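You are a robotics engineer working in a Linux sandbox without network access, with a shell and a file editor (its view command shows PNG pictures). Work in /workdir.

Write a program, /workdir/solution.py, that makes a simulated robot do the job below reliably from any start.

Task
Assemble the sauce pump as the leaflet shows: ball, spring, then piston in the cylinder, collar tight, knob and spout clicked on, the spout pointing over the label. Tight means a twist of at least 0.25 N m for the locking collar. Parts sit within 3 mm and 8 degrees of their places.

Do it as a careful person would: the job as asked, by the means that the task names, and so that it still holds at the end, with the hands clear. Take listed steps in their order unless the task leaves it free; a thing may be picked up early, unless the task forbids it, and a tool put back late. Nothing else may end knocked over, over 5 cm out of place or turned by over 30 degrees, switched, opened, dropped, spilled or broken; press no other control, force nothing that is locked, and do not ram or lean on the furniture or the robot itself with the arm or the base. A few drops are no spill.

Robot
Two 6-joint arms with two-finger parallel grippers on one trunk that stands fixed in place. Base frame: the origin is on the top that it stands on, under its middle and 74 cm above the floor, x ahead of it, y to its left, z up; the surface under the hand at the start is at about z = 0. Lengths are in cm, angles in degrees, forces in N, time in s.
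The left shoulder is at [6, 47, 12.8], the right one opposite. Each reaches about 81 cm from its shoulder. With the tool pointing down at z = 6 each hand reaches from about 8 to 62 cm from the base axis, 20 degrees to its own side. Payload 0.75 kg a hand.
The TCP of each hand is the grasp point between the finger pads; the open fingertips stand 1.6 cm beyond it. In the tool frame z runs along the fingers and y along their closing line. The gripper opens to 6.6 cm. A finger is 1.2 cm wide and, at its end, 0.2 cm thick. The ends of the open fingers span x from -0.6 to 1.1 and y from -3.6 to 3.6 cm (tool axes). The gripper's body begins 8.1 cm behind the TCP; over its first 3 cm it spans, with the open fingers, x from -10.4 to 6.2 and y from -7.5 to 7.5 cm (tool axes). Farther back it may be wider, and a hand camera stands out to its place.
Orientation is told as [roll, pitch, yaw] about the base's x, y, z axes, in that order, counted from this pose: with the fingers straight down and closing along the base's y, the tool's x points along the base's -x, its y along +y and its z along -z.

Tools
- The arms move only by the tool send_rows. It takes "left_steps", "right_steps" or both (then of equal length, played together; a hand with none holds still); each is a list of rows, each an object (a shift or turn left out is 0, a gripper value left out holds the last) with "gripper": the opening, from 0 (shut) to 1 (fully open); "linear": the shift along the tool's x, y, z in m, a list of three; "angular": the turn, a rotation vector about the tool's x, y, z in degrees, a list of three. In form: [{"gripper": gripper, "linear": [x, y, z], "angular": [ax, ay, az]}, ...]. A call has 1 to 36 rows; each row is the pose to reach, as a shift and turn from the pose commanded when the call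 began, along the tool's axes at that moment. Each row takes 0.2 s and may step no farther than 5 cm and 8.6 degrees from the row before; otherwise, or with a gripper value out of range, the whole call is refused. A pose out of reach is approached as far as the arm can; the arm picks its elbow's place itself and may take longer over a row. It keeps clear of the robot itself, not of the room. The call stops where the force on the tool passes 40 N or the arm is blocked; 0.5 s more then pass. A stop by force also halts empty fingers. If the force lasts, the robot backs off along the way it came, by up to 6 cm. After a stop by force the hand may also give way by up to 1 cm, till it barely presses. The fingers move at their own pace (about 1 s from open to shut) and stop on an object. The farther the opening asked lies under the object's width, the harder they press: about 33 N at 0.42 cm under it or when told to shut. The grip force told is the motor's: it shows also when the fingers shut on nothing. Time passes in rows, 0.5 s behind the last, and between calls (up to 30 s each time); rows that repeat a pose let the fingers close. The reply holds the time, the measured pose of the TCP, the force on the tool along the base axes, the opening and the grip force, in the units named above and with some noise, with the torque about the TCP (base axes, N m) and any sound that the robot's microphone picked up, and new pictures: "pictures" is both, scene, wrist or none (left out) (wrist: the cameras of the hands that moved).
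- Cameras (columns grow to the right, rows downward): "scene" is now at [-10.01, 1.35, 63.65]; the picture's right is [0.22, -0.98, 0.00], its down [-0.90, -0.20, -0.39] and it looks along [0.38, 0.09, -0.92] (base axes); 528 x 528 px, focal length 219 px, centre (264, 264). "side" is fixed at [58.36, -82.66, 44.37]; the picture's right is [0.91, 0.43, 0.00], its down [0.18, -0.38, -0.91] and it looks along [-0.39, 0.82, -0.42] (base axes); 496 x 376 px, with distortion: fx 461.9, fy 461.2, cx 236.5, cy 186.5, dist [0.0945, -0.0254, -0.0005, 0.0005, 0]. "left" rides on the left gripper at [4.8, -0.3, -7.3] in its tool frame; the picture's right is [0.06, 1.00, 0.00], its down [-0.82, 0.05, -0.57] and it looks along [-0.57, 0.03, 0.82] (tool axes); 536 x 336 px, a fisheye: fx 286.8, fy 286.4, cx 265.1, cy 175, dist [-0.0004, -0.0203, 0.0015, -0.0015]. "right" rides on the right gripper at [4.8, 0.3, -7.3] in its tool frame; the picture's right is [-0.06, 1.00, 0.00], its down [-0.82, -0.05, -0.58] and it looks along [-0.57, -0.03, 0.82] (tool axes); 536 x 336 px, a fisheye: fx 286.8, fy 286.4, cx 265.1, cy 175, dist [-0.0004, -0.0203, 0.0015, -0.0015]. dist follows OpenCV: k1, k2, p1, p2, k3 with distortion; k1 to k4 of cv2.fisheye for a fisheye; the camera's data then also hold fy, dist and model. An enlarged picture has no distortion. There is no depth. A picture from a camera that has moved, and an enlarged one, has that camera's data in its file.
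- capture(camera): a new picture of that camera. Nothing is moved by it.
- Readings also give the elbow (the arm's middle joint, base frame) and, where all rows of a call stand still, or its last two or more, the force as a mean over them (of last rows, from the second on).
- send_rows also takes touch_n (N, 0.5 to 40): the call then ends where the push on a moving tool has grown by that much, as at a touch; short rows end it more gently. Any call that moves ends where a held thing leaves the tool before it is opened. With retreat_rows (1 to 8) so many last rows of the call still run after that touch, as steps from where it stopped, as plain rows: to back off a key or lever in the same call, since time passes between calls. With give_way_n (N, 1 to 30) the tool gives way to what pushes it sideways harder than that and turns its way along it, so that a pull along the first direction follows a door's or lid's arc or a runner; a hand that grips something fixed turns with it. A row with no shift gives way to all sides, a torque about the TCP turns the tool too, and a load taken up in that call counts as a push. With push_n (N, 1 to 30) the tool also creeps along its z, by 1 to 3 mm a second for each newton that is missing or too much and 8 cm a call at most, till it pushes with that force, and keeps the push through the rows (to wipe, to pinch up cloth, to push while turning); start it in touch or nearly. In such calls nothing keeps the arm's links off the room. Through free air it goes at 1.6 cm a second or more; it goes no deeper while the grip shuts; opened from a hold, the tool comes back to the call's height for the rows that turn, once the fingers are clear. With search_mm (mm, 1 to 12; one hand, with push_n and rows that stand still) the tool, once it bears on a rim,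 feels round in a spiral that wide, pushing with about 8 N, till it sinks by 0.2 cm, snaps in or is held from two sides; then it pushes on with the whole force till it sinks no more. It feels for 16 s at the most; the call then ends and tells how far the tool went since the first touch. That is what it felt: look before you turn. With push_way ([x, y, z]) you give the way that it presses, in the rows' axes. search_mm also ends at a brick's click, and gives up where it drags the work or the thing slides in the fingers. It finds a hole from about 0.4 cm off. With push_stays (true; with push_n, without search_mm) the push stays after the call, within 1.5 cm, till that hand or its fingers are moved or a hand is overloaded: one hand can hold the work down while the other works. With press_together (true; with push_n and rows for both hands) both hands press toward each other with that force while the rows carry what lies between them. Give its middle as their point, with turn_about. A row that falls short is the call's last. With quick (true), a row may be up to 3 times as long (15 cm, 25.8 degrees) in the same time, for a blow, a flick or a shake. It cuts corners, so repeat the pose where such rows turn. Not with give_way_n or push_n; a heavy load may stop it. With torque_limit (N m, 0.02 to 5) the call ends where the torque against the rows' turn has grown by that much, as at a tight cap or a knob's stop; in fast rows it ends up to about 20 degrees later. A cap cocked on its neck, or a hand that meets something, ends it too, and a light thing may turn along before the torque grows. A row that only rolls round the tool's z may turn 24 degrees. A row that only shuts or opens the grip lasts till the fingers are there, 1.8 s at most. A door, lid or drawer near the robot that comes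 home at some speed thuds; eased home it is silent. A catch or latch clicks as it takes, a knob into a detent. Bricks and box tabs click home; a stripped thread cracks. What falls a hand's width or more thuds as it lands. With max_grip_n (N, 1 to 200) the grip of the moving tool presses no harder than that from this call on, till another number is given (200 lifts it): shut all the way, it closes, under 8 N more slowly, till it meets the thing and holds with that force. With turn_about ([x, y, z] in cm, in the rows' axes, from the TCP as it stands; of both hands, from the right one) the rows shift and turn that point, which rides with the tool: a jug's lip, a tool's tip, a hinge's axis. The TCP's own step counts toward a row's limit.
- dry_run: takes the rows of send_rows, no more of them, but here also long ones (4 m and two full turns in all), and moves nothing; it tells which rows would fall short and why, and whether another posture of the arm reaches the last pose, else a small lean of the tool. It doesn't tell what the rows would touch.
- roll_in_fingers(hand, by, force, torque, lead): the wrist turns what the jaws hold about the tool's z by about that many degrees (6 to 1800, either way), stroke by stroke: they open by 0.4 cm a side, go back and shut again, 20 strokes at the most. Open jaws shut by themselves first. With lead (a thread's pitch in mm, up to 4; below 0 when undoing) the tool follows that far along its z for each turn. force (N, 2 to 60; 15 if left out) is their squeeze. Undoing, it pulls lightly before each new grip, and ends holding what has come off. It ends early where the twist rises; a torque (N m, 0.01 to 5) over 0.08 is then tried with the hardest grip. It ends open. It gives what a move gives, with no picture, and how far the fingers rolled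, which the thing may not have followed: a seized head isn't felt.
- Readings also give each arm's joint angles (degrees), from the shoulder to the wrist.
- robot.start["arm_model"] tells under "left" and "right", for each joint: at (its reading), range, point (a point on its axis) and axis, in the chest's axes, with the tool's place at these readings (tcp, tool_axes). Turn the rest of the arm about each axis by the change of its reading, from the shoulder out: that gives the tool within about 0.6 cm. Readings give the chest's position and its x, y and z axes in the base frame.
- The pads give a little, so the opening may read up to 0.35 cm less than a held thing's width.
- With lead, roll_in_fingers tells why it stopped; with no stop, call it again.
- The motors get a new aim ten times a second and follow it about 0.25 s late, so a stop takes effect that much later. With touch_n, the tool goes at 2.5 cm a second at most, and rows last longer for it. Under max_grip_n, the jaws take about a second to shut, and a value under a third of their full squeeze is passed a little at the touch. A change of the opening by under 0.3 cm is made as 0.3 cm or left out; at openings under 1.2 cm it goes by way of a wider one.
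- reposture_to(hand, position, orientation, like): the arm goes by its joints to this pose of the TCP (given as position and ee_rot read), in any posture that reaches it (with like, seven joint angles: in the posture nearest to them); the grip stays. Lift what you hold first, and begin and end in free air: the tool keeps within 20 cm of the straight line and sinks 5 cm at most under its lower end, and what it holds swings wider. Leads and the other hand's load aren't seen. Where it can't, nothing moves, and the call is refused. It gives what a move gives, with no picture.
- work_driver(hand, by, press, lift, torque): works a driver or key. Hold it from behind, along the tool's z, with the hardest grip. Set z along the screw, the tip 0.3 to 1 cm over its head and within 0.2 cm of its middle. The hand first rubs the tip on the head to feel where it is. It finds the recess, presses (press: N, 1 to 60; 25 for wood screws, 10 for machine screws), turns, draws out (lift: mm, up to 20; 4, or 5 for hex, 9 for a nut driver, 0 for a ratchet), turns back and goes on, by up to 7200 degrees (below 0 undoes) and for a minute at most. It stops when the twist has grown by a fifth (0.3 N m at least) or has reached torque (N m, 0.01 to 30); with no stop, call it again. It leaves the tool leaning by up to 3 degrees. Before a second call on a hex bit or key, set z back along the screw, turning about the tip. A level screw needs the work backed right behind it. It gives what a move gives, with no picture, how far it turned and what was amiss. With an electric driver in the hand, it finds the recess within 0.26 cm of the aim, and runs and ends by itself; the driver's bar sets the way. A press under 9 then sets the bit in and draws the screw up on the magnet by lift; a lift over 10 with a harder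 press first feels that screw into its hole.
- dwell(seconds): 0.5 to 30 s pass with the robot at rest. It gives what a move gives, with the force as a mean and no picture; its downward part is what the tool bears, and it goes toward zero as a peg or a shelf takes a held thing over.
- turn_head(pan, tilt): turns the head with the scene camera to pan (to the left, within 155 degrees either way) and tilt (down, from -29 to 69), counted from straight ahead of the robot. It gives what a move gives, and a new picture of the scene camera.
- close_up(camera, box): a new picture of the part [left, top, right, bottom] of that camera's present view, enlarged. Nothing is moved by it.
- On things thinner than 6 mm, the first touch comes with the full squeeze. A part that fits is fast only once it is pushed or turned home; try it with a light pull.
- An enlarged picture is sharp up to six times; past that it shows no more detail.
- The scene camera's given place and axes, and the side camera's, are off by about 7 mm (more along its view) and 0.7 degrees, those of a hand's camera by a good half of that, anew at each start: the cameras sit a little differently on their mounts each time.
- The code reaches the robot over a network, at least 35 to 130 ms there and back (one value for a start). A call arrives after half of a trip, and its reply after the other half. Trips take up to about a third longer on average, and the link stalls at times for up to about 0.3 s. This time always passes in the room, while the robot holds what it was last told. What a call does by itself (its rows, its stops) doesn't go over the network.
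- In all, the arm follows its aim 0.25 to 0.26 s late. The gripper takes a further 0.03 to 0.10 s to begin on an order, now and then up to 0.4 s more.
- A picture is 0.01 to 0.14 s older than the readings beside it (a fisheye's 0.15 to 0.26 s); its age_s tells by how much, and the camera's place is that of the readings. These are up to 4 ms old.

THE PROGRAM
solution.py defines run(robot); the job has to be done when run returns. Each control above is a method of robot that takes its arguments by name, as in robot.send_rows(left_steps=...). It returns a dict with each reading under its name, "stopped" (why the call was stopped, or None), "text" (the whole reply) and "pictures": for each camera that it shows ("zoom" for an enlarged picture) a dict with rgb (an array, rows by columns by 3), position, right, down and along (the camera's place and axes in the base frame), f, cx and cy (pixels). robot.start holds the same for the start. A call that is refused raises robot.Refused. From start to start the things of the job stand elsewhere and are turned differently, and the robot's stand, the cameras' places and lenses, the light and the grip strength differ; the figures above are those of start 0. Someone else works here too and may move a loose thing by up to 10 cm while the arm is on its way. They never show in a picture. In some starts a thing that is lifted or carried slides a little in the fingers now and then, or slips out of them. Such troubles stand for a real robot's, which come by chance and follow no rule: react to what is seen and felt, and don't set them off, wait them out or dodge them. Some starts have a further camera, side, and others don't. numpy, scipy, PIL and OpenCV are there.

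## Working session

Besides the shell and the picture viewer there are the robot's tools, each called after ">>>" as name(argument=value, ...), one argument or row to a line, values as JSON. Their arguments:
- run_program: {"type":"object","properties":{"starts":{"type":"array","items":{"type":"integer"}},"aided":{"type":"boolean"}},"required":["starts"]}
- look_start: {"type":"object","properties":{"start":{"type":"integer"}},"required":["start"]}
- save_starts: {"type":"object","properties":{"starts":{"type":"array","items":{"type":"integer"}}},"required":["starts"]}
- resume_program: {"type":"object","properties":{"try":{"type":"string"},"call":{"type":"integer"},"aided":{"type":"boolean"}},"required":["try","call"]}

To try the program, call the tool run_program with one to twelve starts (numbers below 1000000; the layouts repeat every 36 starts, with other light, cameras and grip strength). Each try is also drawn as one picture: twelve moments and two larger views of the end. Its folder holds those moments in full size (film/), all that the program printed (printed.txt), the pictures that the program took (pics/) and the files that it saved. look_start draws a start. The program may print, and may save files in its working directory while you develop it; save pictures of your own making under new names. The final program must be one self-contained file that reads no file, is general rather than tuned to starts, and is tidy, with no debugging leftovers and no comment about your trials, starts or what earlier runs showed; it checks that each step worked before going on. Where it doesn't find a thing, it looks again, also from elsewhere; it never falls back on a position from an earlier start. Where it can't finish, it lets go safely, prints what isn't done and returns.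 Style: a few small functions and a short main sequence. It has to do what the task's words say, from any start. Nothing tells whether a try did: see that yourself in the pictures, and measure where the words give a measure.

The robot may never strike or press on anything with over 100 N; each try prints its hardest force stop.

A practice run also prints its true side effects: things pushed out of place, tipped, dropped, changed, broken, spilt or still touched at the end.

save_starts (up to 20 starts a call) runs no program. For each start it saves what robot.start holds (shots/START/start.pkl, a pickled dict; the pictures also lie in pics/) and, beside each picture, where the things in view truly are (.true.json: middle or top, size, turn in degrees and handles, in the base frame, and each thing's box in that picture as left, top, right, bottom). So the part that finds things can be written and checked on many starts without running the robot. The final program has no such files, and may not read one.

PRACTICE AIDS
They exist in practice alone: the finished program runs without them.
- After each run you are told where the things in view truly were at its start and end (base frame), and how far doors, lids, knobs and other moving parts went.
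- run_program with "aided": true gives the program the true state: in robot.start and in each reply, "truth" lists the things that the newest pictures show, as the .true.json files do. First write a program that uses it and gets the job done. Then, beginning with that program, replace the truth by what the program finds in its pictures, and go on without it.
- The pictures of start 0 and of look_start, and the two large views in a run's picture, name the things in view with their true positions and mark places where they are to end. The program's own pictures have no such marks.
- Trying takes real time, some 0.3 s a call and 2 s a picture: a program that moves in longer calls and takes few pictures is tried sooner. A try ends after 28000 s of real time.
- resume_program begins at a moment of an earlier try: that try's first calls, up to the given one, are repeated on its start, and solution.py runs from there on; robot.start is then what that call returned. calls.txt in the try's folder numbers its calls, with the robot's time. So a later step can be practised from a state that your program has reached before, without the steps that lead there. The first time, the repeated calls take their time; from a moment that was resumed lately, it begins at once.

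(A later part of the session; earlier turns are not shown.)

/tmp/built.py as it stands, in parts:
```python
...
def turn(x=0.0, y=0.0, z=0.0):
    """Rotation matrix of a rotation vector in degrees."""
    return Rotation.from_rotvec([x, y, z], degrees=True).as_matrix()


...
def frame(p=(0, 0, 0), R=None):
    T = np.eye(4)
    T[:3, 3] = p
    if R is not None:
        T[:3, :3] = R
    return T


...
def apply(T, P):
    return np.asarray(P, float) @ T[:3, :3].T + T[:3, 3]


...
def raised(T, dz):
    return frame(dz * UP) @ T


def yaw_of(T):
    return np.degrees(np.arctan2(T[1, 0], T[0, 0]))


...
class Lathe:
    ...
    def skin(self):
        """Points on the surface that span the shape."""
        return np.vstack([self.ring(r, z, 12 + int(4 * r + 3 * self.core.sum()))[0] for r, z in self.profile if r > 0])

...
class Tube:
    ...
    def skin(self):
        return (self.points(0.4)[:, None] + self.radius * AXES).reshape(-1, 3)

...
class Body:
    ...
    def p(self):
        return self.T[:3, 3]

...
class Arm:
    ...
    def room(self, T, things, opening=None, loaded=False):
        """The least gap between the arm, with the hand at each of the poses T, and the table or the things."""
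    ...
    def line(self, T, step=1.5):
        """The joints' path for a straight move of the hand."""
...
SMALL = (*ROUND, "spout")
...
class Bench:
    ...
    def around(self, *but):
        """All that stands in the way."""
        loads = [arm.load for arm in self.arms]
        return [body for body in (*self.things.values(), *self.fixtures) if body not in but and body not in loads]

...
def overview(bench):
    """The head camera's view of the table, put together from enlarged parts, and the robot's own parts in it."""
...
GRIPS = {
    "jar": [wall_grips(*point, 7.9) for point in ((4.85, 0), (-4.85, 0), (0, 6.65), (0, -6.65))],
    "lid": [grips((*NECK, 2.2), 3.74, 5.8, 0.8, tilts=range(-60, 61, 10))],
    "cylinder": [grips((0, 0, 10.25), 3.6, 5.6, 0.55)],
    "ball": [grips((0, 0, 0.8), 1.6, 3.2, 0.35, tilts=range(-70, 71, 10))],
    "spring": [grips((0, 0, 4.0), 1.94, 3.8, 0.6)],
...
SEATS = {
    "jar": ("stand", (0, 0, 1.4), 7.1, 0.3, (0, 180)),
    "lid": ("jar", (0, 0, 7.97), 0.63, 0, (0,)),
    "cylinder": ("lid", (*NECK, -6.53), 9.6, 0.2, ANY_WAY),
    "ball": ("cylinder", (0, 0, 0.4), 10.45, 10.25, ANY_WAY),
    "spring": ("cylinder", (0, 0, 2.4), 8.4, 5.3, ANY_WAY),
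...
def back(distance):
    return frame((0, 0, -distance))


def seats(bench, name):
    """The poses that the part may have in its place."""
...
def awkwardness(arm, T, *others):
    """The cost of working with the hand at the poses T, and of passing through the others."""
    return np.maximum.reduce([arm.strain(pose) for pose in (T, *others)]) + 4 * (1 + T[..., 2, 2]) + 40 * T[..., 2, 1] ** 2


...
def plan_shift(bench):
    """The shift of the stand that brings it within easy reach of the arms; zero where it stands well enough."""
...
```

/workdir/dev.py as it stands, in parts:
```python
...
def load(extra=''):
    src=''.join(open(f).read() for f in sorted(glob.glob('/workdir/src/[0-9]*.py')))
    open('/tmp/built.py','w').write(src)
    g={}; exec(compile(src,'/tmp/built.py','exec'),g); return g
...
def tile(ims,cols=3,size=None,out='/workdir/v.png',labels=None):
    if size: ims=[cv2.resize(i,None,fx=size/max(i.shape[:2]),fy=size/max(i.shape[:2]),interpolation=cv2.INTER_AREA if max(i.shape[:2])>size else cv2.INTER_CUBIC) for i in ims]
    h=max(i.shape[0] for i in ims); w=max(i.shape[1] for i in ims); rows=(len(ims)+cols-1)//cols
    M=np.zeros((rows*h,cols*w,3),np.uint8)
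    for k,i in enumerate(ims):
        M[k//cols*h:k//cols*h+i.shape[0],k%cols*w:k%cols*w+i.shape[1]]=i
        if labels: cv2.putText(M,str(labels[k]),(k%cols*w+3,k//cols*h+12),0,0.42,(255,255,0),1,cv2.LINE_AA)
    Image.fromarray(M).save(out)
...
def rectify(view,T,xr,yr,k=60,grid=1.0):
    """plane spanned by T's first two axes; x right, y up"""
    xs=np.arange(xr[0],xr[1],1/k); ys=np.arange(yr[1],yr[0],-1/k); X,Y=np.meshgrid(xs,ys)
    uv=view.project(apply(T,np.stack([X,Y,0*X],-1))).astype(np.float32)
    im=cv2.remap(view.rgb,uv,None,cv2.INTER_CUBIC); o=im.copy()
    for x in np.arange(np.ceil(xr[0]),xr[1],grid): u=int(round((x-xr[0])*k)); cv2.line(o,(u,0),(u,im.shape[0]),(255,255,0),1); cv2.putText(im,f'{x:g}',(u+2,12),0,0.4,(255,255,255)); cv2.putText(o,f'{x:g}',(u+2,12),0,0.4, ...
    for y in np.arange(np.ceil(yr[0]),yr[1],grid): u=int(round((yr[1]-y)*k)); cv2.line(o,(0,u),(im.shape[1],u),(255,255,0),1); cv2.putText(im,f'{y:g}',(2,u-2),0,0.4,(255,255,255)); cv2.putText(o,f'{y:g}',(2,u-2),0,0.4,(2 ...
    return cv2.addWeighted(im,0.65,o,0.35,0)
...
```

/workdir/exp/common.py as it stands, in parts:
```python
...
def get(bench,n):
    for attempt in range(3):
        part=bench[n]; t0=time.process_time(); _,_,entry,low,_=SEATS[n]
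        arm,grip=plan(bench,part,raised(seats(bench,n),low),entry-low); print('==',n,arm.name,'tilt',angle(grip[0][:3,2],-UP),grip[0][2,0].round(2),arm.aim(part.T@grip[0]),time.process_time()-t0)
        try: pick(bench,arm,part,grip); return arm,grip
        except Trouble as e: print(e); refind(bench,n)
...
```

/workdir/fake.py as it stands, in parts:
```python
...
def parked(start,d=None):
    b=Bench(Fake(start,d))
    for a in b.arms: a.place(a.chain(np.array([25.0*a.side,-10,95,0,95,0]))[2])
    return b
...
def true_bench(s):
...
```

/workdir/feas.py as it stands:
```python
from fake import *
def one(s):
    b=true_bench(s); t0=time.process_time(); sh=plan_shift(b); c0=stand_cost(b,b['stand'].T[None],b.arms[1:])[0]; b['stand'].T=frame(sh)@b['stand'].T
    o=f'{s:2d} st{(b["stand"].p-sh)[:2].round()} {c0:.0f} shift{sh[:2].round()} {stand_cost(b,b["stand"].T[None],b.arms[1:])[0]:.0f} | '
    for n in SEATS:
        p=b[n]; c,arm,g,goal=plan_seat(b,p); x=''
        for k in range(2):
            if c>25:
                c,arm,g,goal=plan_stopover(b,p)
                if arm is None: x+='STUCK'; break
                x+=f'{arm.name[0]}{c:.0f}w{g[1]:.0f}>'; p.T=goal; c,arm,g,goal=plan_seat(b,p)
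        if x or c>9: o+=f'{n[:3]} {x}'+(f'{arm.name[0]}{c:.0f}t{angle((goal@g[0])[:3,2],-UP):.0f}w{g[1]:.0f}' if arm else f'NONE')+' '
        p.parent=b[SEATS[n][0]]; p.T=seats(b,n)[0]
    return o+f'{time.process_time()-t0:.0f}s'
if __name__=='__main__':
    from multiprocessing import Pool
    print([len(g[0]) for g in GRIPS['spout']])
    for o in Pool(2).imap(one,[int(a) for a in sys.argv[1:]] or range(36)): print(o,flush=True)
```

View /workdir/start0/pics/000_scene.png

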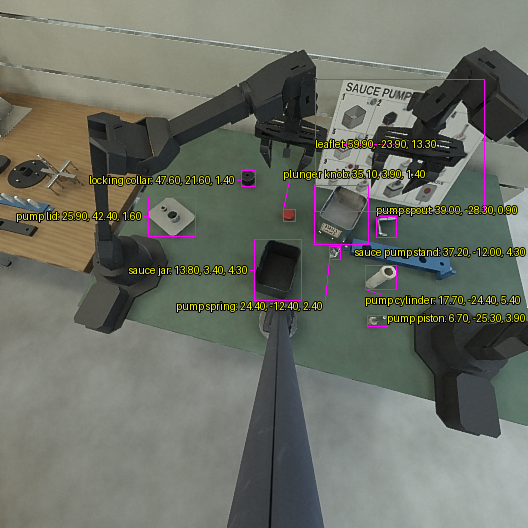

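```bash
cd /workdir; for f in exp/c2.py exp/c3.py exp/e3.py exp/e4.py exp/e5.py exp/e6.py exp/s1.py exp/s2.py exp/s3.py exp/s4.py exp/d1.py; do echo "#### $f"; cat $f; done; cat dev.py | head -60; cat tr.py
```

```text
#### exp/c2.py
def roll(arm,by,step,dz=0,**o):
    n=int(np.ceil(abs(by)/step)); q0=arm.q[5]; p0=arm.hand.p.copy(); t0=arm.reply['clock']
    r=arm.note(arm.robot.send_rows(**{arm.name+'_steps':[{'linear':[0,0,dz/100*(k+1)/n],'angular':[0,0,by*(k+1)/n]} for k in range(n)]},**o))
    print('  roll',by,'got',round(arm.q[5]-q0,1),'q',arm.q[5].round(),arm.hand.p-p0,'F',r[arm.name+'_ft_force'],'M',r[arm.name+'_ft_torque'],'w',arm.width,r[arm.name+'_gripper_force'],round(r['clock']-t0,1),r['stopped']); return r
def run(robot):
    robot=Spy(robot); bench=restore(robot,'/workdir/runs/023_start7/ck_over.pkl'); arm=bench.arms[1]; part=bench['collar']
    for k in range(9):
        arm.grip(6.2); 
        while arm.q[5]>-95: roll(arm,max(-100-arm.q[5],-170),20)
        arm.grip(0,15)
        for j in range(2): 
            r=roll(arm,100,10,0.07,torque_limit=0.3,pictures='wrist'); tr(bench,'collar','lid')
            if r['stopped']: break
        if r['stopped']: break
    for t in (0.1,0.2,0.3,0.4,0.6):
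        r=roll(arm,24,2,0,torque_limit=t,pictures='wrist'); tr(bench,'collar','lid','stand'); r=arm.note(robot.dwell(seconds=0.5)); print(r['right_ft_torque'])
    save(bench,'tight')
#### exp/c3.py
def run(robot):
    robot=Spy(robot); bench=restore(robot,'/workdir/runs/024_start7/ck_tight.pkl'); arm=bench.arms[1]
    arm.grip(6.6); arm.move(arm.hand.T@back(8))
    renew(bench,('jar','lid','cylinder','ball','spring','piston','collar'))
    arm,grip=get(bench,'knob'); part=bench['knob']; VERB[0]=True
    print('width',arm.width,'in hand',offset(part.local,inv(grip[0]))); print('left',insert(bench,arm,part,'piston'),robot.n)
    look(bench,arm,held(arm)+lineage(bench['lid'])); tr(bench,'knob','piston')
    save(bench,'knob_on')
    for n,o in ((3,{}),(3,dict(search_mm=3)),(8,{}),(12,{}),(16,{}),(20,{}),(25,{})):
        r=push(arm,n,8 if not o else 3,pictures='wrist',**o); tr(bench,'knob','piston')
    save(bench,'knob_in')
#### exp/e3.py
def run(robot):
    # geometry data: hand-camera views round each part, and undersides
    b=Bot(robot)
    T={t['name']:t for t in robot.start['truth']}
    side=robot.start['pictures']['side']
    D=[]
    def rec(tag,r,h=None):
        D.append(dict(tag=tag,pic=r['pictures']['zoom'],hand=h,read={k:v for k,v in b.last.items() if k not in('pictures','text','arm_model')},truth=r.get('truth')))
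    b.move('right',[22,-47,28],rotm([0,0,0])); b.move('left',[22,47,28],rotm([0,0,0]))
    sc=robot.turn_head(pan=0,tilt=60)['pictures']['scene']
    for n,t in T.items():
        if n=='leaflet' or 'rotor' in n: continue
        big=max(t['size'])>12
        rec('scene '+n,b.zoom_at('scene',sc,np.array(t['centre']),44))
        rec('side '+n,b.zoom_at('side',side,np.array(t['centre']),62 if big else 42))
    c=np.array(T['pump lid']['centre'])
    rng=np.random.default_rng(0)
    def look(h,name,yaw,tilt,dist,rad):
        c=np.array(T[name]['centre'])
        R=rotm([0,0,yaw])@rv([0,-tilt,0])*1
        R=rv([0,0,yaw])@rv([0,-tilt,0])@R0
        al=R@np.array([-0.34,0,0.94])
        p=c-al*dist-R@np.array([4.8,0,-7.3])
        b.move(h,p,R); r=b.move(h,p,R,pictures='wrist'); b.show(h,name)
        pic=r['pictures'][h]
        D.append(dict(tag='fish '+name,pic=pic,hand=h,read={k:v for k,v in b.last.items() if k not in('pictures','text','arm_model')}))
        u,v=project(pic,c)[0]; half=287*rad/dist+25
        rec('hand '+name,robot.close_up(camera=h,box=[int(max(0,u-half)),int(max(0,v-half)),int(min(536,u+half)),int(min(336,v+half))]),h)
    for yaw,tilt,dist in [(0,0,25),(50,0,25),(100,0,25),(-50,0,25),(-100,0,25),(0,0,25),(0,-20,25),(0,20,25),(-60,35,24),(0,0,32),(0,0,20)]:
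        look('left','pump lid',yaw,tilt,dist,8)
    b.move('left',[30,30,20],rotm([0,0,0]))
    for yaw,tilt,dist in [(-30,10,16),(-30,35,16)]: look('left','locking collar',yaw,tilt,dist,3)
    for yaw,tilt,dist in [(-70,10,17),(-80,40,19)]: look('left','plunger knob',yaw,tilt,dist,3)
    b.move('left',[25,20,25],rotm([0,0,-60]))
    for yaw,tilt,dist in [(-80,0,30),(-80,20,30),(-20,0,30)]: look('left','sauce jar',yaw,tilt,dist,9)
    for yaw,tilt,dist in [(-60,20,32),(-60,35,32)]: look('left','sauce pump stand',yaw,tilt,dist,9)
    b.move('left',[25,35,28],rotm([0,0,0]))
    for n,dist,rad in [('pump piston',22,3),('pump cylinder',24,4),('pump spring',25,2),('pump spout',20,4),('valve ball',24,1)]:
        for yaw,tilt in [(50,0),(50,25)]: look('right',n,yaw,tilt,dist,rad)
    pickle.dump(D,open('geo.pkl','wb'))
#### exp/e4.py
def run(robot):
    b=Bot(robot)
    T={t['name']:t for t in robot.start['truth']}
    D=[]
    def rec(tag,r,h=None):
        D.append(dict(tag=tag,pic=r['pictures']['zoom'],hand=h,read={k:v for k,v in b.last.items() if k not in('pictures','text','arm_model')}))
    b.move('right',[30,-47,24],rotm([0,0,0])); b.move('left',[30,47,24],rotm([0,0,0]))
    for h in ('left','right'):
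        for g in (0.25,0.6,1):
            b.grip(h,g); b.grip(h,g)
            rec('fingers',robot.close_up(camera=h,box=[118,30,418,330]),h)
    rng=np.random.default_rng(1)
    def look(h,name,yaw,tilt,roll,dist,rad=9):
        c=np.array(T[name]['centre']) if name!='rack' else np.array(T['valve ball']['centre'])+[0,-5,0]
        sh=np.array([6,47 if h=='left' else -47]); az=np.degrees(np.arctan2(*(c[:2]-sh)[::-1]))
        R=rv([0,0,az])@rv([0,-tilt,0])@rv([roll,0,0])@rv([0,0,yaw])@R0
        al=R@np.array([-0.34,0,0.94])
        p=c-al*dist-R@np.array([4.8,0,-7.3]); p[2]=max(p[2],17)
        b.move(h,p,R); r=b.move(h,p,R); b.show(h,name); print('   want',p.round(1),rpy_of(R).round(1))
        rec('hand '+name,robot.close_up(camera=h,box=[128,0,408,280]),h)
    for h,names in (('left',['pump lid','sauce jar','sauce pump stand']),('right',['rack','sauce pump stand','sauce jar'])):
        for n in names:
            near=n in('pump lid','rack')
            for k in range(7):
                look(h,n,rng.uniform(-90,90) if near else rng.uniform(-50,50),rng.uniform(-15,15) if near else rng.uniform(10,35),rng.uniform(-15,15),rng.uniform(26,32))
        b.move(h,[30,47 if h=='left' else -47,26],rotm([0,0,0]))
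    pickle.dump(dict(D=D,start={k:v for k,v in robot.start.items()}),open('kin.pkl','wb'))
#### exp/e5.py
def run(robot):
    b=Bot(robot)
    b.move('left',[30,47,24],rotm([0,0,0]))
    b.move('right',[25,-20,22],rotm([0,0,50]))
    def dry(h,p,R):
        p0,Ra=b.pose(h); d=Ra.T@(np.array(p)-p0); a=Rot.from_matrix(Ra.T@R).as_rotvec(degrees=True)
        r=robot.dry_run(**{h+'_steps':[{'linear':list(d/100),'angular':list(a)}]})
        print(p,rpy_of(R).round(),'->',r['text'].replace('\n',' | ')[:600],[k for k in r if k not in('text','stopped','truth','pictures')][:3])
    for p in ([15,-20,20],[10,-20,20],[6,-25,8],[0,-15,8],[15,0,20],[12,0,10],[60,0,20]):
        dry('right',p,rotm([0,0,80]))
    try:
        r=b.keep(robot.reposture_to(hand='right',position=[7,-25,18],orientation=[0,0,80])); print(r['text'])
    except robot.Refused as e: print('refused',e)
    r=b.move('right',[4,-22,18],rotm([0,0,80]),pictures='scene'); print(r['text'])
    r=b.move('right',[10,-2,20],rotm([0,0,80]),pictures='scene'); print(r['text'])
#### exp/e6.py
def run(robot):
    b=Bot(robot)
    T={t['name']:t for t in robot.start['truth']}
    D=[]
    def rec(tag,r,h=None):
        D.append(dict(tag=tag,pic=r['pictures']['zoom'],hand=h,read={k:v for k,v in b.last.items() if k not in('pictures','text','arm_model')}))
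    side=robot.start['pictures']['side']
    b.move('left',[30,47,24],rotm([0,0,0]))
    for yaw in (20,110):
        for g in (1,0.3):
            b.move('right',[36,-33,14],rotm([0,0,yaw]),grip=g); b.move('right',[36,-33,14],rotm([0,0,yaw]))
            rec('grip',b.zoom_at('side',side,np.array([36,-33,22]),170),'right')
    b.grip('right',1)
    c=np.array(T['pump spout']['centre']); h='right'
    for yaw,tilt,roll in ((0,-20,0),(0,10,0),(90,-20,0),(-90,0,0),(60,10,10),(-45,20,-10),(140,0,0)):
        az=np.degrees(np.arctan2(c[1]+47,c[0]-6))
        R=rv([0,0,az])@rv([0,0,yaw])@rv([0,-tilt,0])@rv([roll,0,0])@R0
        al=R@np.array([-0.3,0,0.954])
        p=c-al*20-R@np.array([4.8,0,-7.3])
        b.move(h,p,R); r=b.move(h,p,R); b.show(h,'sp')
        rec('spout',robot.close_up(camera=h,box=[165,0,365,200]),h)
    pickle.dump(D,open('d.pkl','wb'))
#### exp/s1.py
def run(robot):
    robot=Spy(robot); s=robot.start; print(s['left_position'],s['left_ee_rot'])
    R=Rotation.from_euler("xyz", s["left_ee_rot"], degrees=True).as_matrix() @ TOOL_DOWN
    r=robot.send_rows(left_steps=[{"linear":(R.T@[0,0,0.008]).tolist()}]*2,pictures='wrist'); print(r['text']); print(robot.truth['lid'])
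    r=robot.send_rows(left_steps=[{"linear":[0,0,0]}]*3,push_n=10,search_mm=8,push_way=(R.T@-UP).tolist(),pictures='wrist'); print(r['text']); print(robot.truth['lid'])
    r=robot.send_rows(left_steps=[{"linear":[0,0,0]}]*3,push_n=10,search_mm=8,push_way=(R.T@-UP).tolist(),pictures='wrist'); print(r['text']); print(robot.truth['lid'])
    r=robot.send_rows(left_steps=[{"gripper":0.9}],pictures='wrist'); print(r['text']); print(robot.truth['lid'])
#### exp/s2.py
_tube=Body('t',MODELS['spout'][1:],np.eye(4))
def _free(G,op):
    b=hand_balls(op); return (_tube.gap(apply(G,b[:,:3]))-b[:,3]).min()
GRIPS['spout']=[g for g in grips((0,0,2.15),1.9,3.6,0.5,(0,180),range(-80,81,5)) if _free(g[0],1.9)>0.1]
SEATS['spout']=('lid',(*PORT,0.65),1.25,0,ANY_WAY)
def run(robot):
    print([(round(angle(g[0][:3,2],-UP)),g[0][:3,2].round(1).tolist(),g[0][2,0].round(1)) for g in GRIPS['spout']])
    robot=Spy(robot); bench=restore(robot,'/workdir/runs/025_start7/ck_knob_in.pkl'); arm=bench.arms[0]
    release(bench,arm,6.0,bench['piston']); arm.move(arm.hand.T@back(8))
    SEATS['spout']=('lid',(*PORT,0.65),1.25,0,(0,))
    print(plan(bench,bench['spout'],seats(bench,'spout'),1.25))
    SEATS['spout']=('lid',(*PORT,0.65),1.25,0,range(-135,136,15))
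    arm,grip=get(bench,'spout'); part=bench['spout']; VERB[0]=True
    save(bench,'spout_held')
    print('width',arm.width,'in hand',offset(part.local,inv(grip[0]))); print('left',insert(bench,arm,part),robot.n)
    look(bench,arm,held(arm)+lineage(bench['lid'])); tr(bench,'spout','lid'); print(offset(bench['lid'].T,part.T), inv(bench['lid'].T)@part.T)
    save(bench,'spout_on')
    for n,o in ((3,{}),(3,dict(search_mm=3)),(8,{}),(12,{}),(16,{}),(20,{})):
        r=push(arm,n,8 if not o else 3,pictures='wrist',**o); tr(bench,'spout','lid')
        if r.get('heard'): break
    look(bench,arm,held(arm)+lineage(bench['lid'])); print(inv(bench['lid'].T)@part.T)
    save(bench,'spout_in')
#### exp/s3.py
SEATS['spout']=('lid',(*PORT,0.65),1.25,0,ANY_WAY)
def run(robot):
    robot=Spy(robot); bench=restore(robot,'/workdir/runs/026_start7/ck_spout_in.pkl'); arm=bench.arms[1]; part=bench['spout']
    for n,o in ((25,{}),(30,{})):
        r=push(arm,n,8,pictures='wrist',**o); tr(bench,'spout','lid')
        if r.get('heard'): break
    push(arm,2,8)
    release(bench,arm,3.6,bench['lid']); arm.move(arm.hand.T@back(5)); look(bench,arm,[part]+lineage(bench['lid'])); tr(bench,'spout','lid')
    save(bench,'spout_free')
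    for a in bench.arms:
      for az in (90,270):
        for yaw in (0,):
            G=grips((0,0,5.6),1.04,3,0.5,(az,),(0,))[0][0]
            T=part.T@G; E=frame(apply(bench['lid'].T,(*PORT,0.65)),bench['lid'].T[:3,:3])@G
            print(a.name,az,a.aim(T),a.aim(E),a.room(np.array([T,E]),bench.around(part),3))
#### exp/s4.py
SEATS['spout']=('lid',(*PORT,0.65),1.25,0,ANY_WAY)
def roll(arm,by,step,dz=0,**o):
    n=int(np.ceil(abs(by)/step)); q0=arm.q[5]; p0=arm.hand.p.copy(); t0=arm.reply['clock']
    r=arm.note(arm.robot.send_rows(**{arm.name+'_steps':[{'linear':[0,0,dz/100*(k+1)/n],'angular':[0,0,by*(k+1)/n]} for k in range(n)]},**o))
    print('  roll',by,'got',round(arm.q[5]-q0,1),'q',arm.q[5].round(),arm.hand.p-p0,'F',r[arm.name+'_ft_force'],'M',r[arm.name+'_ft_torque'],'w',arm.width,r[arm.name+'_gripper_force'],round(r['clock']-t0,1),r['stopped']); return r
def run(robot):
    robot=Spy(robot); bench=restore(robot,'/workdir/runs/027_start7/ck_spout_free.pkl'); arm=bench.arms[1]; part=bench['spout']; lid=bench['lid']
    part.T=frame(apply(lid.T,(*PORT,0.8)),turn(z=yaw_of(part.T))); part.spread=spread(0.1,[0.5,0.5,4])
    G=grips((0,0,5.3),1.04,3,0.7,(90,),(0,))[0][0]@frame((0.2,0,0))
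    arm.move(raised(arm.hand.T,10))
    bench.travel(arm,part.T@G@back(6)); arm.grip(3)
    look(bench,arm,lineage(lid)+[part]); tr(bench,'spout','lid')
    arm.move(part.T@G@back(2.5),0.15); look(bench,arm,lineage(lid)+[part]); sink(arm,part.T@G); print(arm.grip(0))
    save(bench,'top')
    for k in range(6):
        roll(arm,-15,5,pictures='wrist'); tr(bench,'spout','lid')
    save(bench,'turned')
    for n,o in ((3,{}),(8,{}),(12,{}),(16,{}),(20,{}),(25,{})):
        r=push(arm,n,8,pictures='wrist',**o); tr(bench,'spout','lid')
        if r.get('heard'): break
    save(bench,'pushed')
#### exp/d1.py
def enc(p): p=dict(p); p['rgb']=cv2.imencode('.png',p['rgb'])[1]; return p
def run(robot):
    robot=Spy(robot); START['s']=robot.start
    bench=Bench(robot)
    for a in bench.arms: look_at_fingers(a)
    for a in bench.arms: bench.park(a)
    out=dict(scene=enc(robot.turn_head(pan=0,tilt=60)['pictures']['scene']),tiles=[],hand=[])
    for top in (132,264):
        for left in (0,132,264,396): out['tiles'].append(enc(robot.close_up(camera='scene',box=[left,top,left+132,top+132])['pictures']['zoom']))
    out['truth']=dict(robot.truth)
    pickle.dump(out,open('d.pkl','wb'))
import glob,pickle,json,sys,os
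def load(extra=''):
    src=''.join(open(f).read() for f in sorted(glob.glob('/workdir/src/[0-9]*.py')))
    open('/tmp/built.py','w').write(src)
    g={}; exec(compile(src,'/tmp/built.py','exec'),g); return g
globals().update({k:v for k,v in load().items() if not k.startswith('__')})
from PIL import Image
NAMES={'sauce pump stand':'stand','sauce jar':'jar','pump lid':'lid','pump cylinder':'cylinder','valve ball':'ball','pump spring':'spring','pump piston':'piston','locking collar':'collar','plunger knob':'knob','pump spout':'spout','leaflet':'leaflet'}
def camT(pic):
    R=np.column_stack([pic['right'],pic['down'],pic['along']]); u,s,vt=np.linalg.svd(R)
    return frame(pic['position'],u@vt)
def fitted(view,bodies,others=(),size=320,step=None,margin=0.08):
    U=[view.trace(b,[*bodies,*others],step)[1] for b in bodies]; A=np.vstack(U)
    if not len(A): return cv2.resize(view.rgb,(size,size))
    c=(A.min(0)+A.max(0))/2; k=size/(np.ptp(A,axis=0).max()*(1+2*margin)+6)
    M=np.array([[k,0,size/2-k*c[0]],[0,k,size/2-k*c[1]]]); im=cv2.warpAffine(view.rgb,M,(size,size),flags=cv2.INTER_CUBIC)
    for j,uv in enumerate(U):
        for u in uv*k+M[:,2]: cv2.circle(im,tuple(np.rint(u*16).astype(int).tolist()),6,[(255,0,255),(255,255,0),(0,255,255),(255,128,0)][j%4],-1,cv2.LINE_AA,4)
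    return im
def overlay(view,bodies,others=(),scale=1,crop=False,step=None):
    im=cv2.resize(view.rgb,None,fx=scale,fy=scale,interpolation=cv2.INTER_CUBIC); U=[]
    for b in bodies:
        P,uv,n=view.trace(b,[*bodies,*others],step); U.append(uv)
        for u in (uv+0.5)*scale-0.5: cv2.circle(im,tuple(np.rint(u*16).astype(int).tolist()),12,(255,0,255),-1,cv2.LINE_AA,4)
    if crop and len(np.vstack(U)):
        U=np.vstack(U); a=np.maximum((U.min(0)-12)*scale,0).astype(int); b=((U.max(0)+12)*scale).astype(int); im=im[a[1]:b[1],a[0]:b[0]]
    return im
def tile(ims,cols=3,size=None,out='/workdir/v.png',labels=None):
    if size: ims=[cv2.resize(i,None,fx=size/max(i.shape[:2]),fy=size/max(i.shape[:2]),interpolation=cv2.INTER_AREA if max(i.shape[:2])>size else cv2.INTER_CUBIC) for i in ims]
    h=max(i.shape[0] for i in ims); w=max(i.shape[1] for i in ims); rows=(len(ims)+cols-1)//cols
    M=np.zeros((rows*h,cols*w,3),np.uint8)
    for k,i in enumerate(ims):
        M[k//cols*h:k//cols*h+i.shape[0],k%cols*w:k%cols*w+i.shape[1]]=i
        if labels: cv2.putText(M,str(labels[k]),(k%cols*w+3,k//cols*h+12),0,0.42,(255,255,0),1,cv2.LINE_AA)
    Image.fromarray(M).save(out)
np.set_printoptions(precision=2,suppress=True,linewidth=170)
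def rectify(view,T,xr,yr,k=60,grid=1.0):
    """plane spanned by T's first two axes; x right, y up"""
    xs=np.arange(xr[0],xr[1],1/k); ys=np.arange(yr[1],yr[0],-1/k); X,Y=np.meshgrid(xs,ys)
    uv=view.project(apply(T,np.stack([X,Y,0*X],-1))).astype(np.float32)
    im=cv2.remap(view.rgb,uv,None,cv2.INTER_CUBIC); o=im.copy()
    for x in np.arange(np.ceil(xr[0]),xr[1],grid): u=int(round((x-xr[0])*k)); cv2.line(o,(u,0),(u,im.shape[0]),(255,255,0),1); cv2.putText(im,f'{x:g}',(u+2,12),0,0.4,(255,255,255)); cv2.putText(o,f'{x:g}',(u+2,12),0,0.4,(255,255,255))
    for y in np.arange(np.ceil(yr[0]),yr[1],grid): u=int(round((yr[1]-y)*k)); cv2.line(o,(0,u),(im.shape[1],u),(255,255,0),1); cv2.putText(im,f'{y:g}',(2,u-2),0,0.4,(255,255,255)); cv2.putText(o,f'{y:g}',(2,u-2),0,0.4,(255,255,255))
    return cv2.addWeighted(im,0.65,o,0.35,0)
def loadpic(path):
    p=json.load(open(path[:-4]+'.json')); p={k:(np.array(v) if isinstance(v,list) else v) for k,v in p.items()}; p['rgb']=np.array(Image.open(path).convert('RGB')); return p
def rotm(rpy): return Rotation.from_euler('xyz',rpy,degrees=True).as_matrix()@TOOL_DOWN
import json,glob,pickle
def truth(s):
    d={}
    for f in glob.glob(f'shots/{s}/pics/*.true.json'):
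        for t in json.load(open(f))['things']: d[t['name']]=t
    return d
if __name__=='__main__':
    for s in range(36):
        d=truth(s); st=pickle.load(open(f'shots/{s}/start.pkl','rb'))
        print(s, list(st['pictures']), st['head pan, tilt'], st['pictures']['scene']['position'], st['pictures']['scene']['f'], st['chest position'], st['left_position'], st['right_position'])
        for n in ["sauce pump stand","sauce jar","pump lid","pump cylinder","valve ball","pump spring","pump piston","locking collar","plunger knob","pump spout","leaflet"]+[k for k in d if k not in ["sauce pump stand","sauce jar","pump lid","pump cylinder","valve ball","pump spring","pump piston","locking collar","plunger knob","pump spout","leaflet"]]:
            t=d.get(n)
            print('    ',n, None if t is None else (t['centre'],t['size'],t['yaw'],t['tilt'],t['foot_top_z']))
```

```bash
cd /workdir; export OMP_NUM_THREADS=1; (time timeout 560 python3 feas.py) 2>&1 | tail -45
```

```text
[418, 162, 192]
 0 st[ 37. -12.] 3 shift[0. 0.] 3 | spo r12t75w2 3s
 1 st[29. -4.] 3 shift[0. 0.] 3 | spo r49w2>r47w2>NONE 29s
 2 st[19. -5.] inf shift[6. 0.] 3 | spo r17t75w1 3s
 3 st[27. -7.] 2 shift[0. 0.] 2 | spo r10t55w2 3s
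 4 st[ 12. -26.] inf shift[ 3. -1.] 4 | spo r9t65w2 3s
 5 st[22.  5.] 3 shift[0. 0.] 3 | col STUCKNONE spo r21t21w1 3s
 6 st[23. 10.] 3 shift[0. 0.] 3 | spo r14w2>r9t55w2 15s
 7 st[20. -3.] 7 shift[ 3. -1.] 3 | spo r10t75w2 3s
 8 st[ 19. -10.] 4 shift[0. 0.] 4 | 3s
 9 st[22. -1.] 4 shift[0. 0.] 4 | spo r15w2>l9t55w2 12s
10 st[ 17. -20.] 4 shift[0. 0.] 4 | lid l11t50w4 col l11t50w5 spo r45w2>r45w2>NONE 26s
11 st[30. -7.] 3 shift[0. 0.] 3 | spo STUCKNONE 16s
12 st[19. -4.] 17 shift[3. 1.] 6 | spo r11t55w2 3s
13 st[15.  1.] inf shift[7. 4.] 3 | spo r14w2>l9t65w2 14s
14 st[18. -8.] 6 shift[0. 0.] 6 | spo r9t75w2 3s
15 st[18. -1.] inf shift[3. 0.] 4 | col l11t40w5 spo r19w1>l9t55w2 13s
16 st[ 37. -11.] 3 shift[0. 0.] 3 | spo STUCKNONE 16s
17 st[35. -9.] 3 shift[0. 0.] 3 | spo STUCKNONE 14s
18 st[15.  1.] inf shift[0. 0.] inf | spo r15w2>l9t75w2 12s
19 st[48.  2.] inf shift[0. 0.] inf | spo r14w2>l9t75w2 14s
20 st[25. -6.] 4 shift[0. 0.] 4 | spo r16w2>l9t65w2 14s
21 st[21. 31.] inf shift[0. 0.] inf | cyl r4w4>l2t0w4 bal r12w2>l6t0w2 pis r1w1>l1t0w1 spo r14t75w2 23s
22 st[24. 12.] 3 shift[0. 0.] 3 | spo STUCKNONE 13s
23 st[29.  9.] 3 shift[0. 0.] 3 | spo r15w2>l9t75w2 11s
24 st[20. -3.] 17 shift[3. 3.] 7 | spo r14w2>l9t55w2 12s
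25 st[22.  8.] 3 shift[0. 0.] 3 | spo r46w2>r45w2>NONE 27s
26 st[27. 12.] 3 shift[0. 0.] 3 | spo r14t60w1 1s
27 st[19. 26.] inf shift[ 1. -8.] 5 | bal r9t50w2 spo r15t60w1 1s
28 st[35. 10.] 3 shift[0. 0.] 3 | spo r16w2>l9t55w2 12s
29 st[24. -0.] 5 shift[0. 0.] 5 | spo STUCKNONE 13s
30 st[24. -2.] 3 shift[0. 0.] 3 | spo r17w2>l10t45w2 14s
31 st[17. -7.] inf shift[6. 0.] 3 | spo r9t65w2 3s
32 st[22. -7.] 3 shift[0. 0.] 3 | spo r10t75w2 3s
33 st[ 36. -12.] 2 shift[0. 0.] 2 | spo r11t75w2 3s
34 st[23.  2.] 4 shift[0. 0.] 4 | spo r11t55w2 3s
35 st[42.  9.] inf shift[-3.  3.] 5 | spo r14w2>l9t75w2 13s

real	3m14.803s
user	6m14.630s
sys	0m1.117s
```

```bash
cd /workdir; export OMP_NUM_THREADS=1; cat > p4.py <<'E'
from fake import *
for s in [int(a) for a in sys.argv[1:]]:
    b=true_bench(s); sh=plan_shift(b); b['stand'].T=frame(sh)@b['stand'].T
    for n in list(SEATS)[:-1]: p=b[n]; p.parent=b[SEATS[n][0]]; p.T=seats(b,n)[0]
    part=b['spout']; things=b.around(part)
    print('layout',s,'stand',b['stand'].p,round(yaw_of(b['stand'].T)),'spout',part.p,'z',part.T[:3,2],'x',part.T[:3,0], 'rack',b['rack'].p)
    goals=raised(seats(b,'spout'),0.15)
    for arm in b.arms:
        for G,w,o in GRIPS['spout']:
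            T=part.T@G; tk=awkwardness(arm,T,T@back(6),raised(T,5)); rm=np.minimum(*[arm.room(T@back(d),things,o) for d in (0,2.5)])
            ok=(tk<20)&(rm>0.1)&(T[:,2,2]<-0.2)
            up=(G[:,0,2]<-0.3)&(np.abs(G[:,1,2])<0.3)
            ends=goals[None]@G[up,None]; c=awkwardness(arm,ends,raised(ends,3.55)).ravel(); E=ends.reshape(-1,4,4); fin=c<20
            r=arm.room(E[fin],things,(w+o)/2) if fin.any() else np.array([-9])
            print('  ',arm.name,w,o,'pick reach',(tk<20).sum(),'free',ok.sum(),'best room',rm[tk<20].max(initial=-9).round(2),'| place reach',fin.sum(),'free',(r>-0.1).sum(),r.max().round(2), 'cost',c[fin][r>-0.1].min(initial=99).round(1) if fin.any() else '')
E
python3 p4.py 1 10 11 16 17 22 25 29
```

```text
layout 1 stand [28.9 -4.5  0. ] -5 spout [ 11.85 -23.17   1.27] z [-0.69 -0.71 -0.12] x [-0.08 -0.09  0.99] rack [ 23.5 -27.5   0. ]
   left 1.88 3.3 pick reach 0 free 0 best room -9.0 | place reach 192 free 0 -0.9 cost 99.0
   left 1.06 2.4 pick reach 0 free 0 best room -9.0 | place reach 72 free 0 -1.09 cost 99.0
   left 1.06 2.6 pick reach 0 free 0 best room -9.0 | place reach 30 free 3 0.82 cost 13.5
   right 1.88 3.3 pick reach 22 free 5 best room 0.46 | place reach 344 free 175 0.61 cost 0.4
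   right 1.06 2.4 pick reach 6 free 0 best room 0.06 | place reach 109 free 60 2.38 cost 2.3
   right 1.06 2.6 pick reach 21 free 0 best room 0.06 | place reach 69 free 58 4.43 cost 10.6
layout 10 stand [ 17.2 -20.2   0. ] -132 spout [33.2  -3.42  1.27] z [-0.17 -0.98 -0.12] x [-0.02 -0.12  0.99] rack [ 28.5 -17.5   0. ]
   left 1.88 3.3 pick reach 24 free 6 best room 0.46 | place reach 4 free 4 0.61 cost 6.9
   left 1.06 2.4 pick reach 6 free 0 best room -0.3 | place reach 2 free 2 1.82 cost 7.3
   left 1.06 2.6 pick reach 8 free 0 best room -0.04 | place reach 0 free 0 -9 cost 
   right 1.88 3.3 pick reach 49 free 9 best room 0.5 | place reach 307 free 0 -0.51 cost 99.0
   right 1.06 2.4 pick reach 26 free 0 best room -0.15 | place reach 114 free 0 -0.47 cost 99.0
   right 1.06 2.6 pick reach 34 free 0 best room 0.08 | place reach 43 free 18 2.54 cost 10.7
layout 11 stand [29.5 -6.6  0. ] -88 spout [ 34.09 -25.6    1.27] z [-0.39 -0.91 -0.12] x [-0.05 -0.11  0.99] rack [ 28.5 -27.5   0. ]
   left 1.88 3.3 pick reach 0 free 0 best room -9.0 | place reach 109 free 0 -0.51 cost 99.0
   left 1.06 2.4 pick reach 0 free 0 best room -9.0 | place reach 44 free 0 -0.47 cost 99.0
   left 1.06 2.6 pick reach 0 free 0 best room -9.0 | place reach 11 free 8 2.32 cost 10.8
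   right 1.88 3.3 pick reach 65 free 0 best room 0.03 | place reach 337 free 67 0.61 cost 0.5
   right 1.06 2.4 pick reach 26 free 0 best room -0.15 | place reach 111 free 33 1.85 cost 2.5
   right 1.06 2.6 pick reach 40 free 0 best room 0.08 | place reach 63 free 48 4.43 cost 10.6
layout 16 stand [ 36.6 -10.9   0. ] -28 spout [ 27.73 -39.4    1.55] z [ 0.93 -0.32 -0.17] x [ 0.16 -0.06  0.98] rack [ 28.5 -27.5   0. ]
   left 1.88 3.3 pick reach 0 free 0 best room -9.0 | place reach 102 free 0 -0.51 cost 99.0
   left 1.06 2.4 pick reach 0 free 0 best room -9.0 | place reach 42 free 0 -1.22 cost 99.0
   left 1.06 2.6 pick reach 0 free 0 best room -9.0 | place reach 0 free 0 -9 cost 
   right 1.88 3.3 pick reach 74 free 0 best room -1.02 | place reach 399 free 244 0.61 cost 0.5
   right 1.06 2.4 pick reach 29 free 0 best room -0.39 | place reach 127 free 102 2.38 cost 2.3
   right 1.06 2.6 pick reach 47 free 0 best room 0.0 | place reach 74 free 66 4.43 cost 10.6
layout 17 stand [35.  -8.7  0. ] -102 spout [ 24.39 -41.33   1.27] z [-0.88 -0.47 -0.12] x [-0.11 -0.06  0.99] rack [ 28.5 -27.5   0. ]
   left 1.88 3.3 pick reach 0 free 0 best room -9.0 | place reach 41 free 23 0.57 cost 1.2
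   left 1.06 2.4 pick reach 0 free 0 best room -9.0 | place reach 11 free 3 2.01 cost 5.3
   left 1.06 2.6 pick reach 0 free 0 best room -9.0 | place reach 24 free 24 3.62 cost 10.8
   right 1.88 3.3 pick reach 57 free 0 best room -0.32 | place reach 380 free 105 0.61 cost 0.4
   right 1.06 2.4 pick reach 22 free 0 best room -0.03 | place reach 117 free 30 1.92 cost 2.6
   right 1.06 2.6 pick reach 34 free 0 best room -0.09 | place reach 84 free 70 4.43 cost 10.6
layout 22 stand [23.6 12.2  0. ] 15 spout [ 27.8  -40.43   1.27] z [-0.65  0.75 -0.12] x [-0.08  0.09  0.99] rack [ 28.5 -17.5   0. ]
   left 1.88 3.3 pick reach 0 free 0 best room -9.0 | place reach 345 free 75 0.61 cost 0.9
   left 1.06 2.4 pick reach 0 free 0 best room -9.0 | place reach 111 free 36 1.74 cost 2.3
   left 1.06 2.6 pick reach 0 free 0 best room -9.0 | place reach 66 free 39 4.43 cost 10.6
   right 1.88 3.3 pick reach 77 free 0 best room 0.06 | place reach 197 free 149 0.61 cost 0.6
   right 1.06 2.4 pick reach 30 free 0 best room -0.15 | place reach 81 free 72 2.38 cost 2.4
   right 1.06 2.6 pick reach 34 free 0 best room 0.08 | place reach 28 free 28 4.43 cost 10.7
layout 25 stand [22.5  8.2  0. ] -125 spout [ 34.4  -25.57   1.27] z [-0.   -0.99 -0.12] x [-0.   -0.12  0.99] rack [ 28.5 -17.5   0. ]
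   left 1.88 3.3 pick reach 0 free 0 best room -9.0 | place reach 106 free 8 0.61 cost 1.9
   left 1.06 2.4 pick reach 0 free 0 best room -9.0 | place reach 24 free 2 1.82 cost 5.3
   left 1.06 2.6 pick reach 0 free 0 best room -9.0 | place reach 41 free 18 3.6 cost 10.7
   right 1.88 3.3 pick reach 74 free 14 best room 0.33 | place reach 175 free 0 -0.9 cost 99.0
   right 1.06 2.4 pick reach 28 free 6 best room 0.38 | place reach 66 free 0 -1.09 cost 99.0
   right 1.06 2.6 pick reach 42 free 0 best room 0.08 | place reach 22 free 12 2.54 cost 11.1
layout 29 stand [24.2 -0.1  0. ] 92 spout [  2.83 -16.93   1.27] z [ 0.29  0.95 -0.12] x [0.04 0.12 0.99] rack [ 23.5 -22.5   0. ]
   left 1.88 3.3 pick reach 0 free 0 best room -9.0 | place reach 303 free 189 0.61 cost 0.5
   left 1.06 2.4 pick reach 0 free 0 best room -9.0 | place reach 108 free 96 2.3 cost 2.3
   left 1.06 2.6 pick reach 0 free 0 best room -9.0 | place reach 53 free 51 4.43 cost 10.6
   right 1.88 3.3 pick reach 0 free 0 best room -9.0 | place reach 157 free 44 0.61 cost 1.1
   right 1.06 2.4 pick reach 0 free 0 best room -9.0 | place reach 43 free 10 2.01 cost 2.5
   right 1.06 2.6 pick reach 0 free 0 best room -9.0 | place reach 22 free 14 3.62 cost 10.7
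```

```bash
cd /workdir; export OMP_NUM_THREADS=1; cat > p5.py <<'E'
from fake import *
ims=[]
for s in [int(a) for a in sys.argv[1:]]:
    b=true_bench(s); k=4.2; im=np.full((int(75*k),int(125*k),3),255,np.uint8)
    px=lambda P:np.c_[(62-P[:,1])*k,(68-P[:,0])*k].astype(np.int32)
    for body in b.fixtures+list(b.things.values()):
        for so in body.solids:
            for P in np.array_split(so.skin(),30 if isinstance(so,Tube) else 1):
                cv2.fillConvexPoly(im,cv2.convexHull(px(apply(body.T,P))),{'spout':(255,0,0),'rack':(90,90,255),'stand':(0,170,0),'jar':(0,0,0),'ball':(255,255,0)}.get(body.name,(170,170,170)))
        if body.name in SMALL+('lid',): cv2.putText(im,body.name[:3],tuple(px(body.p[None])[0].tolist()),0,0.35,(0,0,0))
    cv2.line(im,*[tuple(p) for p in px(apply(b['stand'].T,[(-3,-7.5,0),(3,-7.5,0)])).tolist()],(255,0,255),2)
    cv2.putText(im,str(s),(3,15),0,0.5,(0,0,0)); ims.append(im)
tile(ims,3)
E
python3 p5.py 1 10 11 16 17 22 25 29 5 18 19 21
```

```text
(no output)
```

View /workdir/v.png

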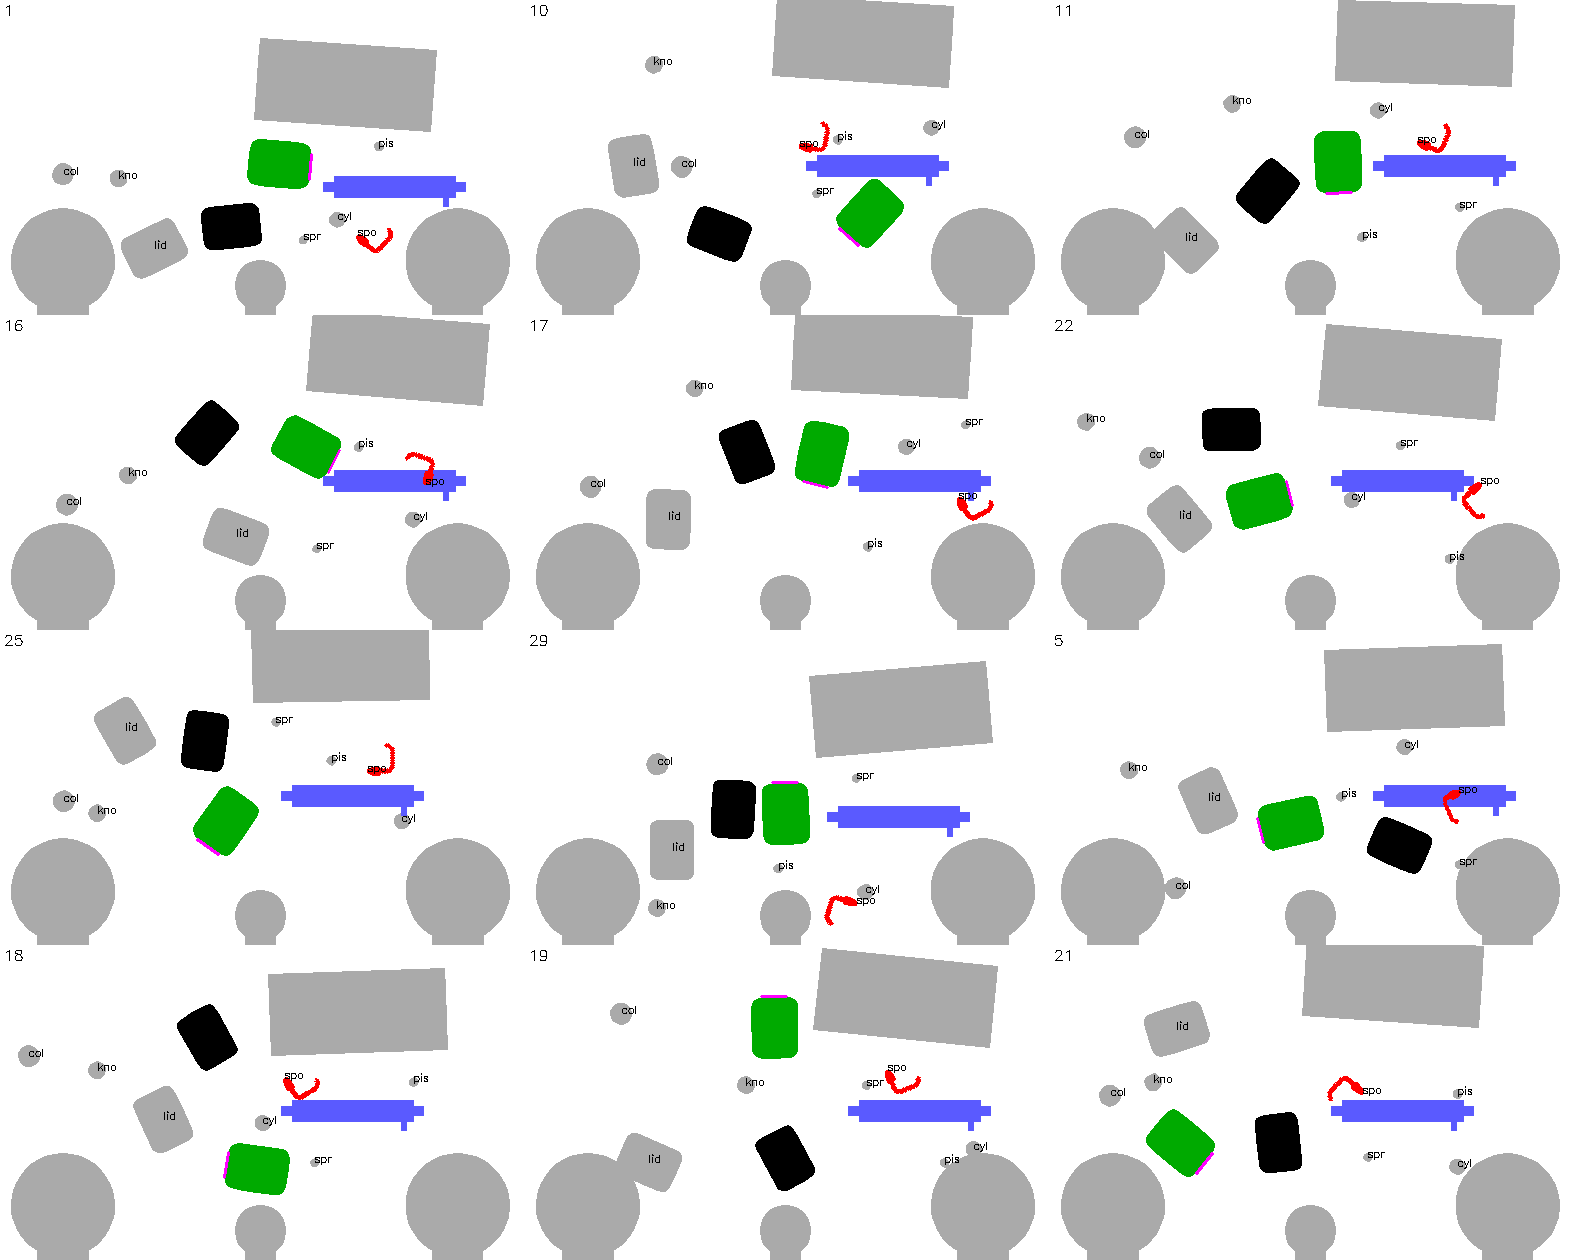

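```bash
cd /workdir; export OMP_NUM_THREADS=1; cat exp/c1.py; grep -l roll_in runs/*/calls.txt; cat > p6.py <<'E'
from fake import *
ims=[]
for s in (5,11):
    d=pickle.load(open(f'runs/029_start{s}/d.pkl','rb')); b=parked(s,d); f=overview(b)
    ims.append(rectify(f.view,frame((6,47,0),turn(z=-90)),(-16,22),(-16,20),16,4.0))
    ims.append(rectify(f.view,frame((6,-47,0),turn(z=-90)),(-22,16),(-16,20),16,4.0))
tile(ims[:2],2)
E
python3 p6.py
```

```text
def run(robot):
    robot=Spy(robot); bench=restore(robot,'/workdir/runs/019_start7/ck_piston.pkl')
    for n in ('jar','lid','cylinder','ball','spring','piston'):
        b=bench[n]; b.local=frame(SEATS[n][1],turn(z=round(yaw_of(b.local)/180)*180)); b.spread=spread([0.05,0.05,0.02],[0.1,0.1,0.4])
    bench['piston'].spread=spread([0.05,0.05,0.1],2)
    for a in bench.arms[::-1]:
        a.cover=a.cover+np.eye(13)*0.3**2
        bench.travel(a,viewpoint(bench,a,bench['lid'].p,UP,27)[0]); look(bench,a,lineage(bench['piston'])[2:]+lineage(bench['piston'])[:2],margin=2)
    arm,grip=get(bench,'collar'); part=bench['collar']; VERB[0]=True
    print('width',arm.width,'in hand',offset(part.local,inv(grip[0]))); print('left',insert(bench,arm,part,'piston'),robot.n)
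    look(bench,arm,held(arm)+lineage(bench['lid'])); tr(bench,'collar','piston')
    save(bench,'collar_on')
runs/023_start7/calls.txt
```

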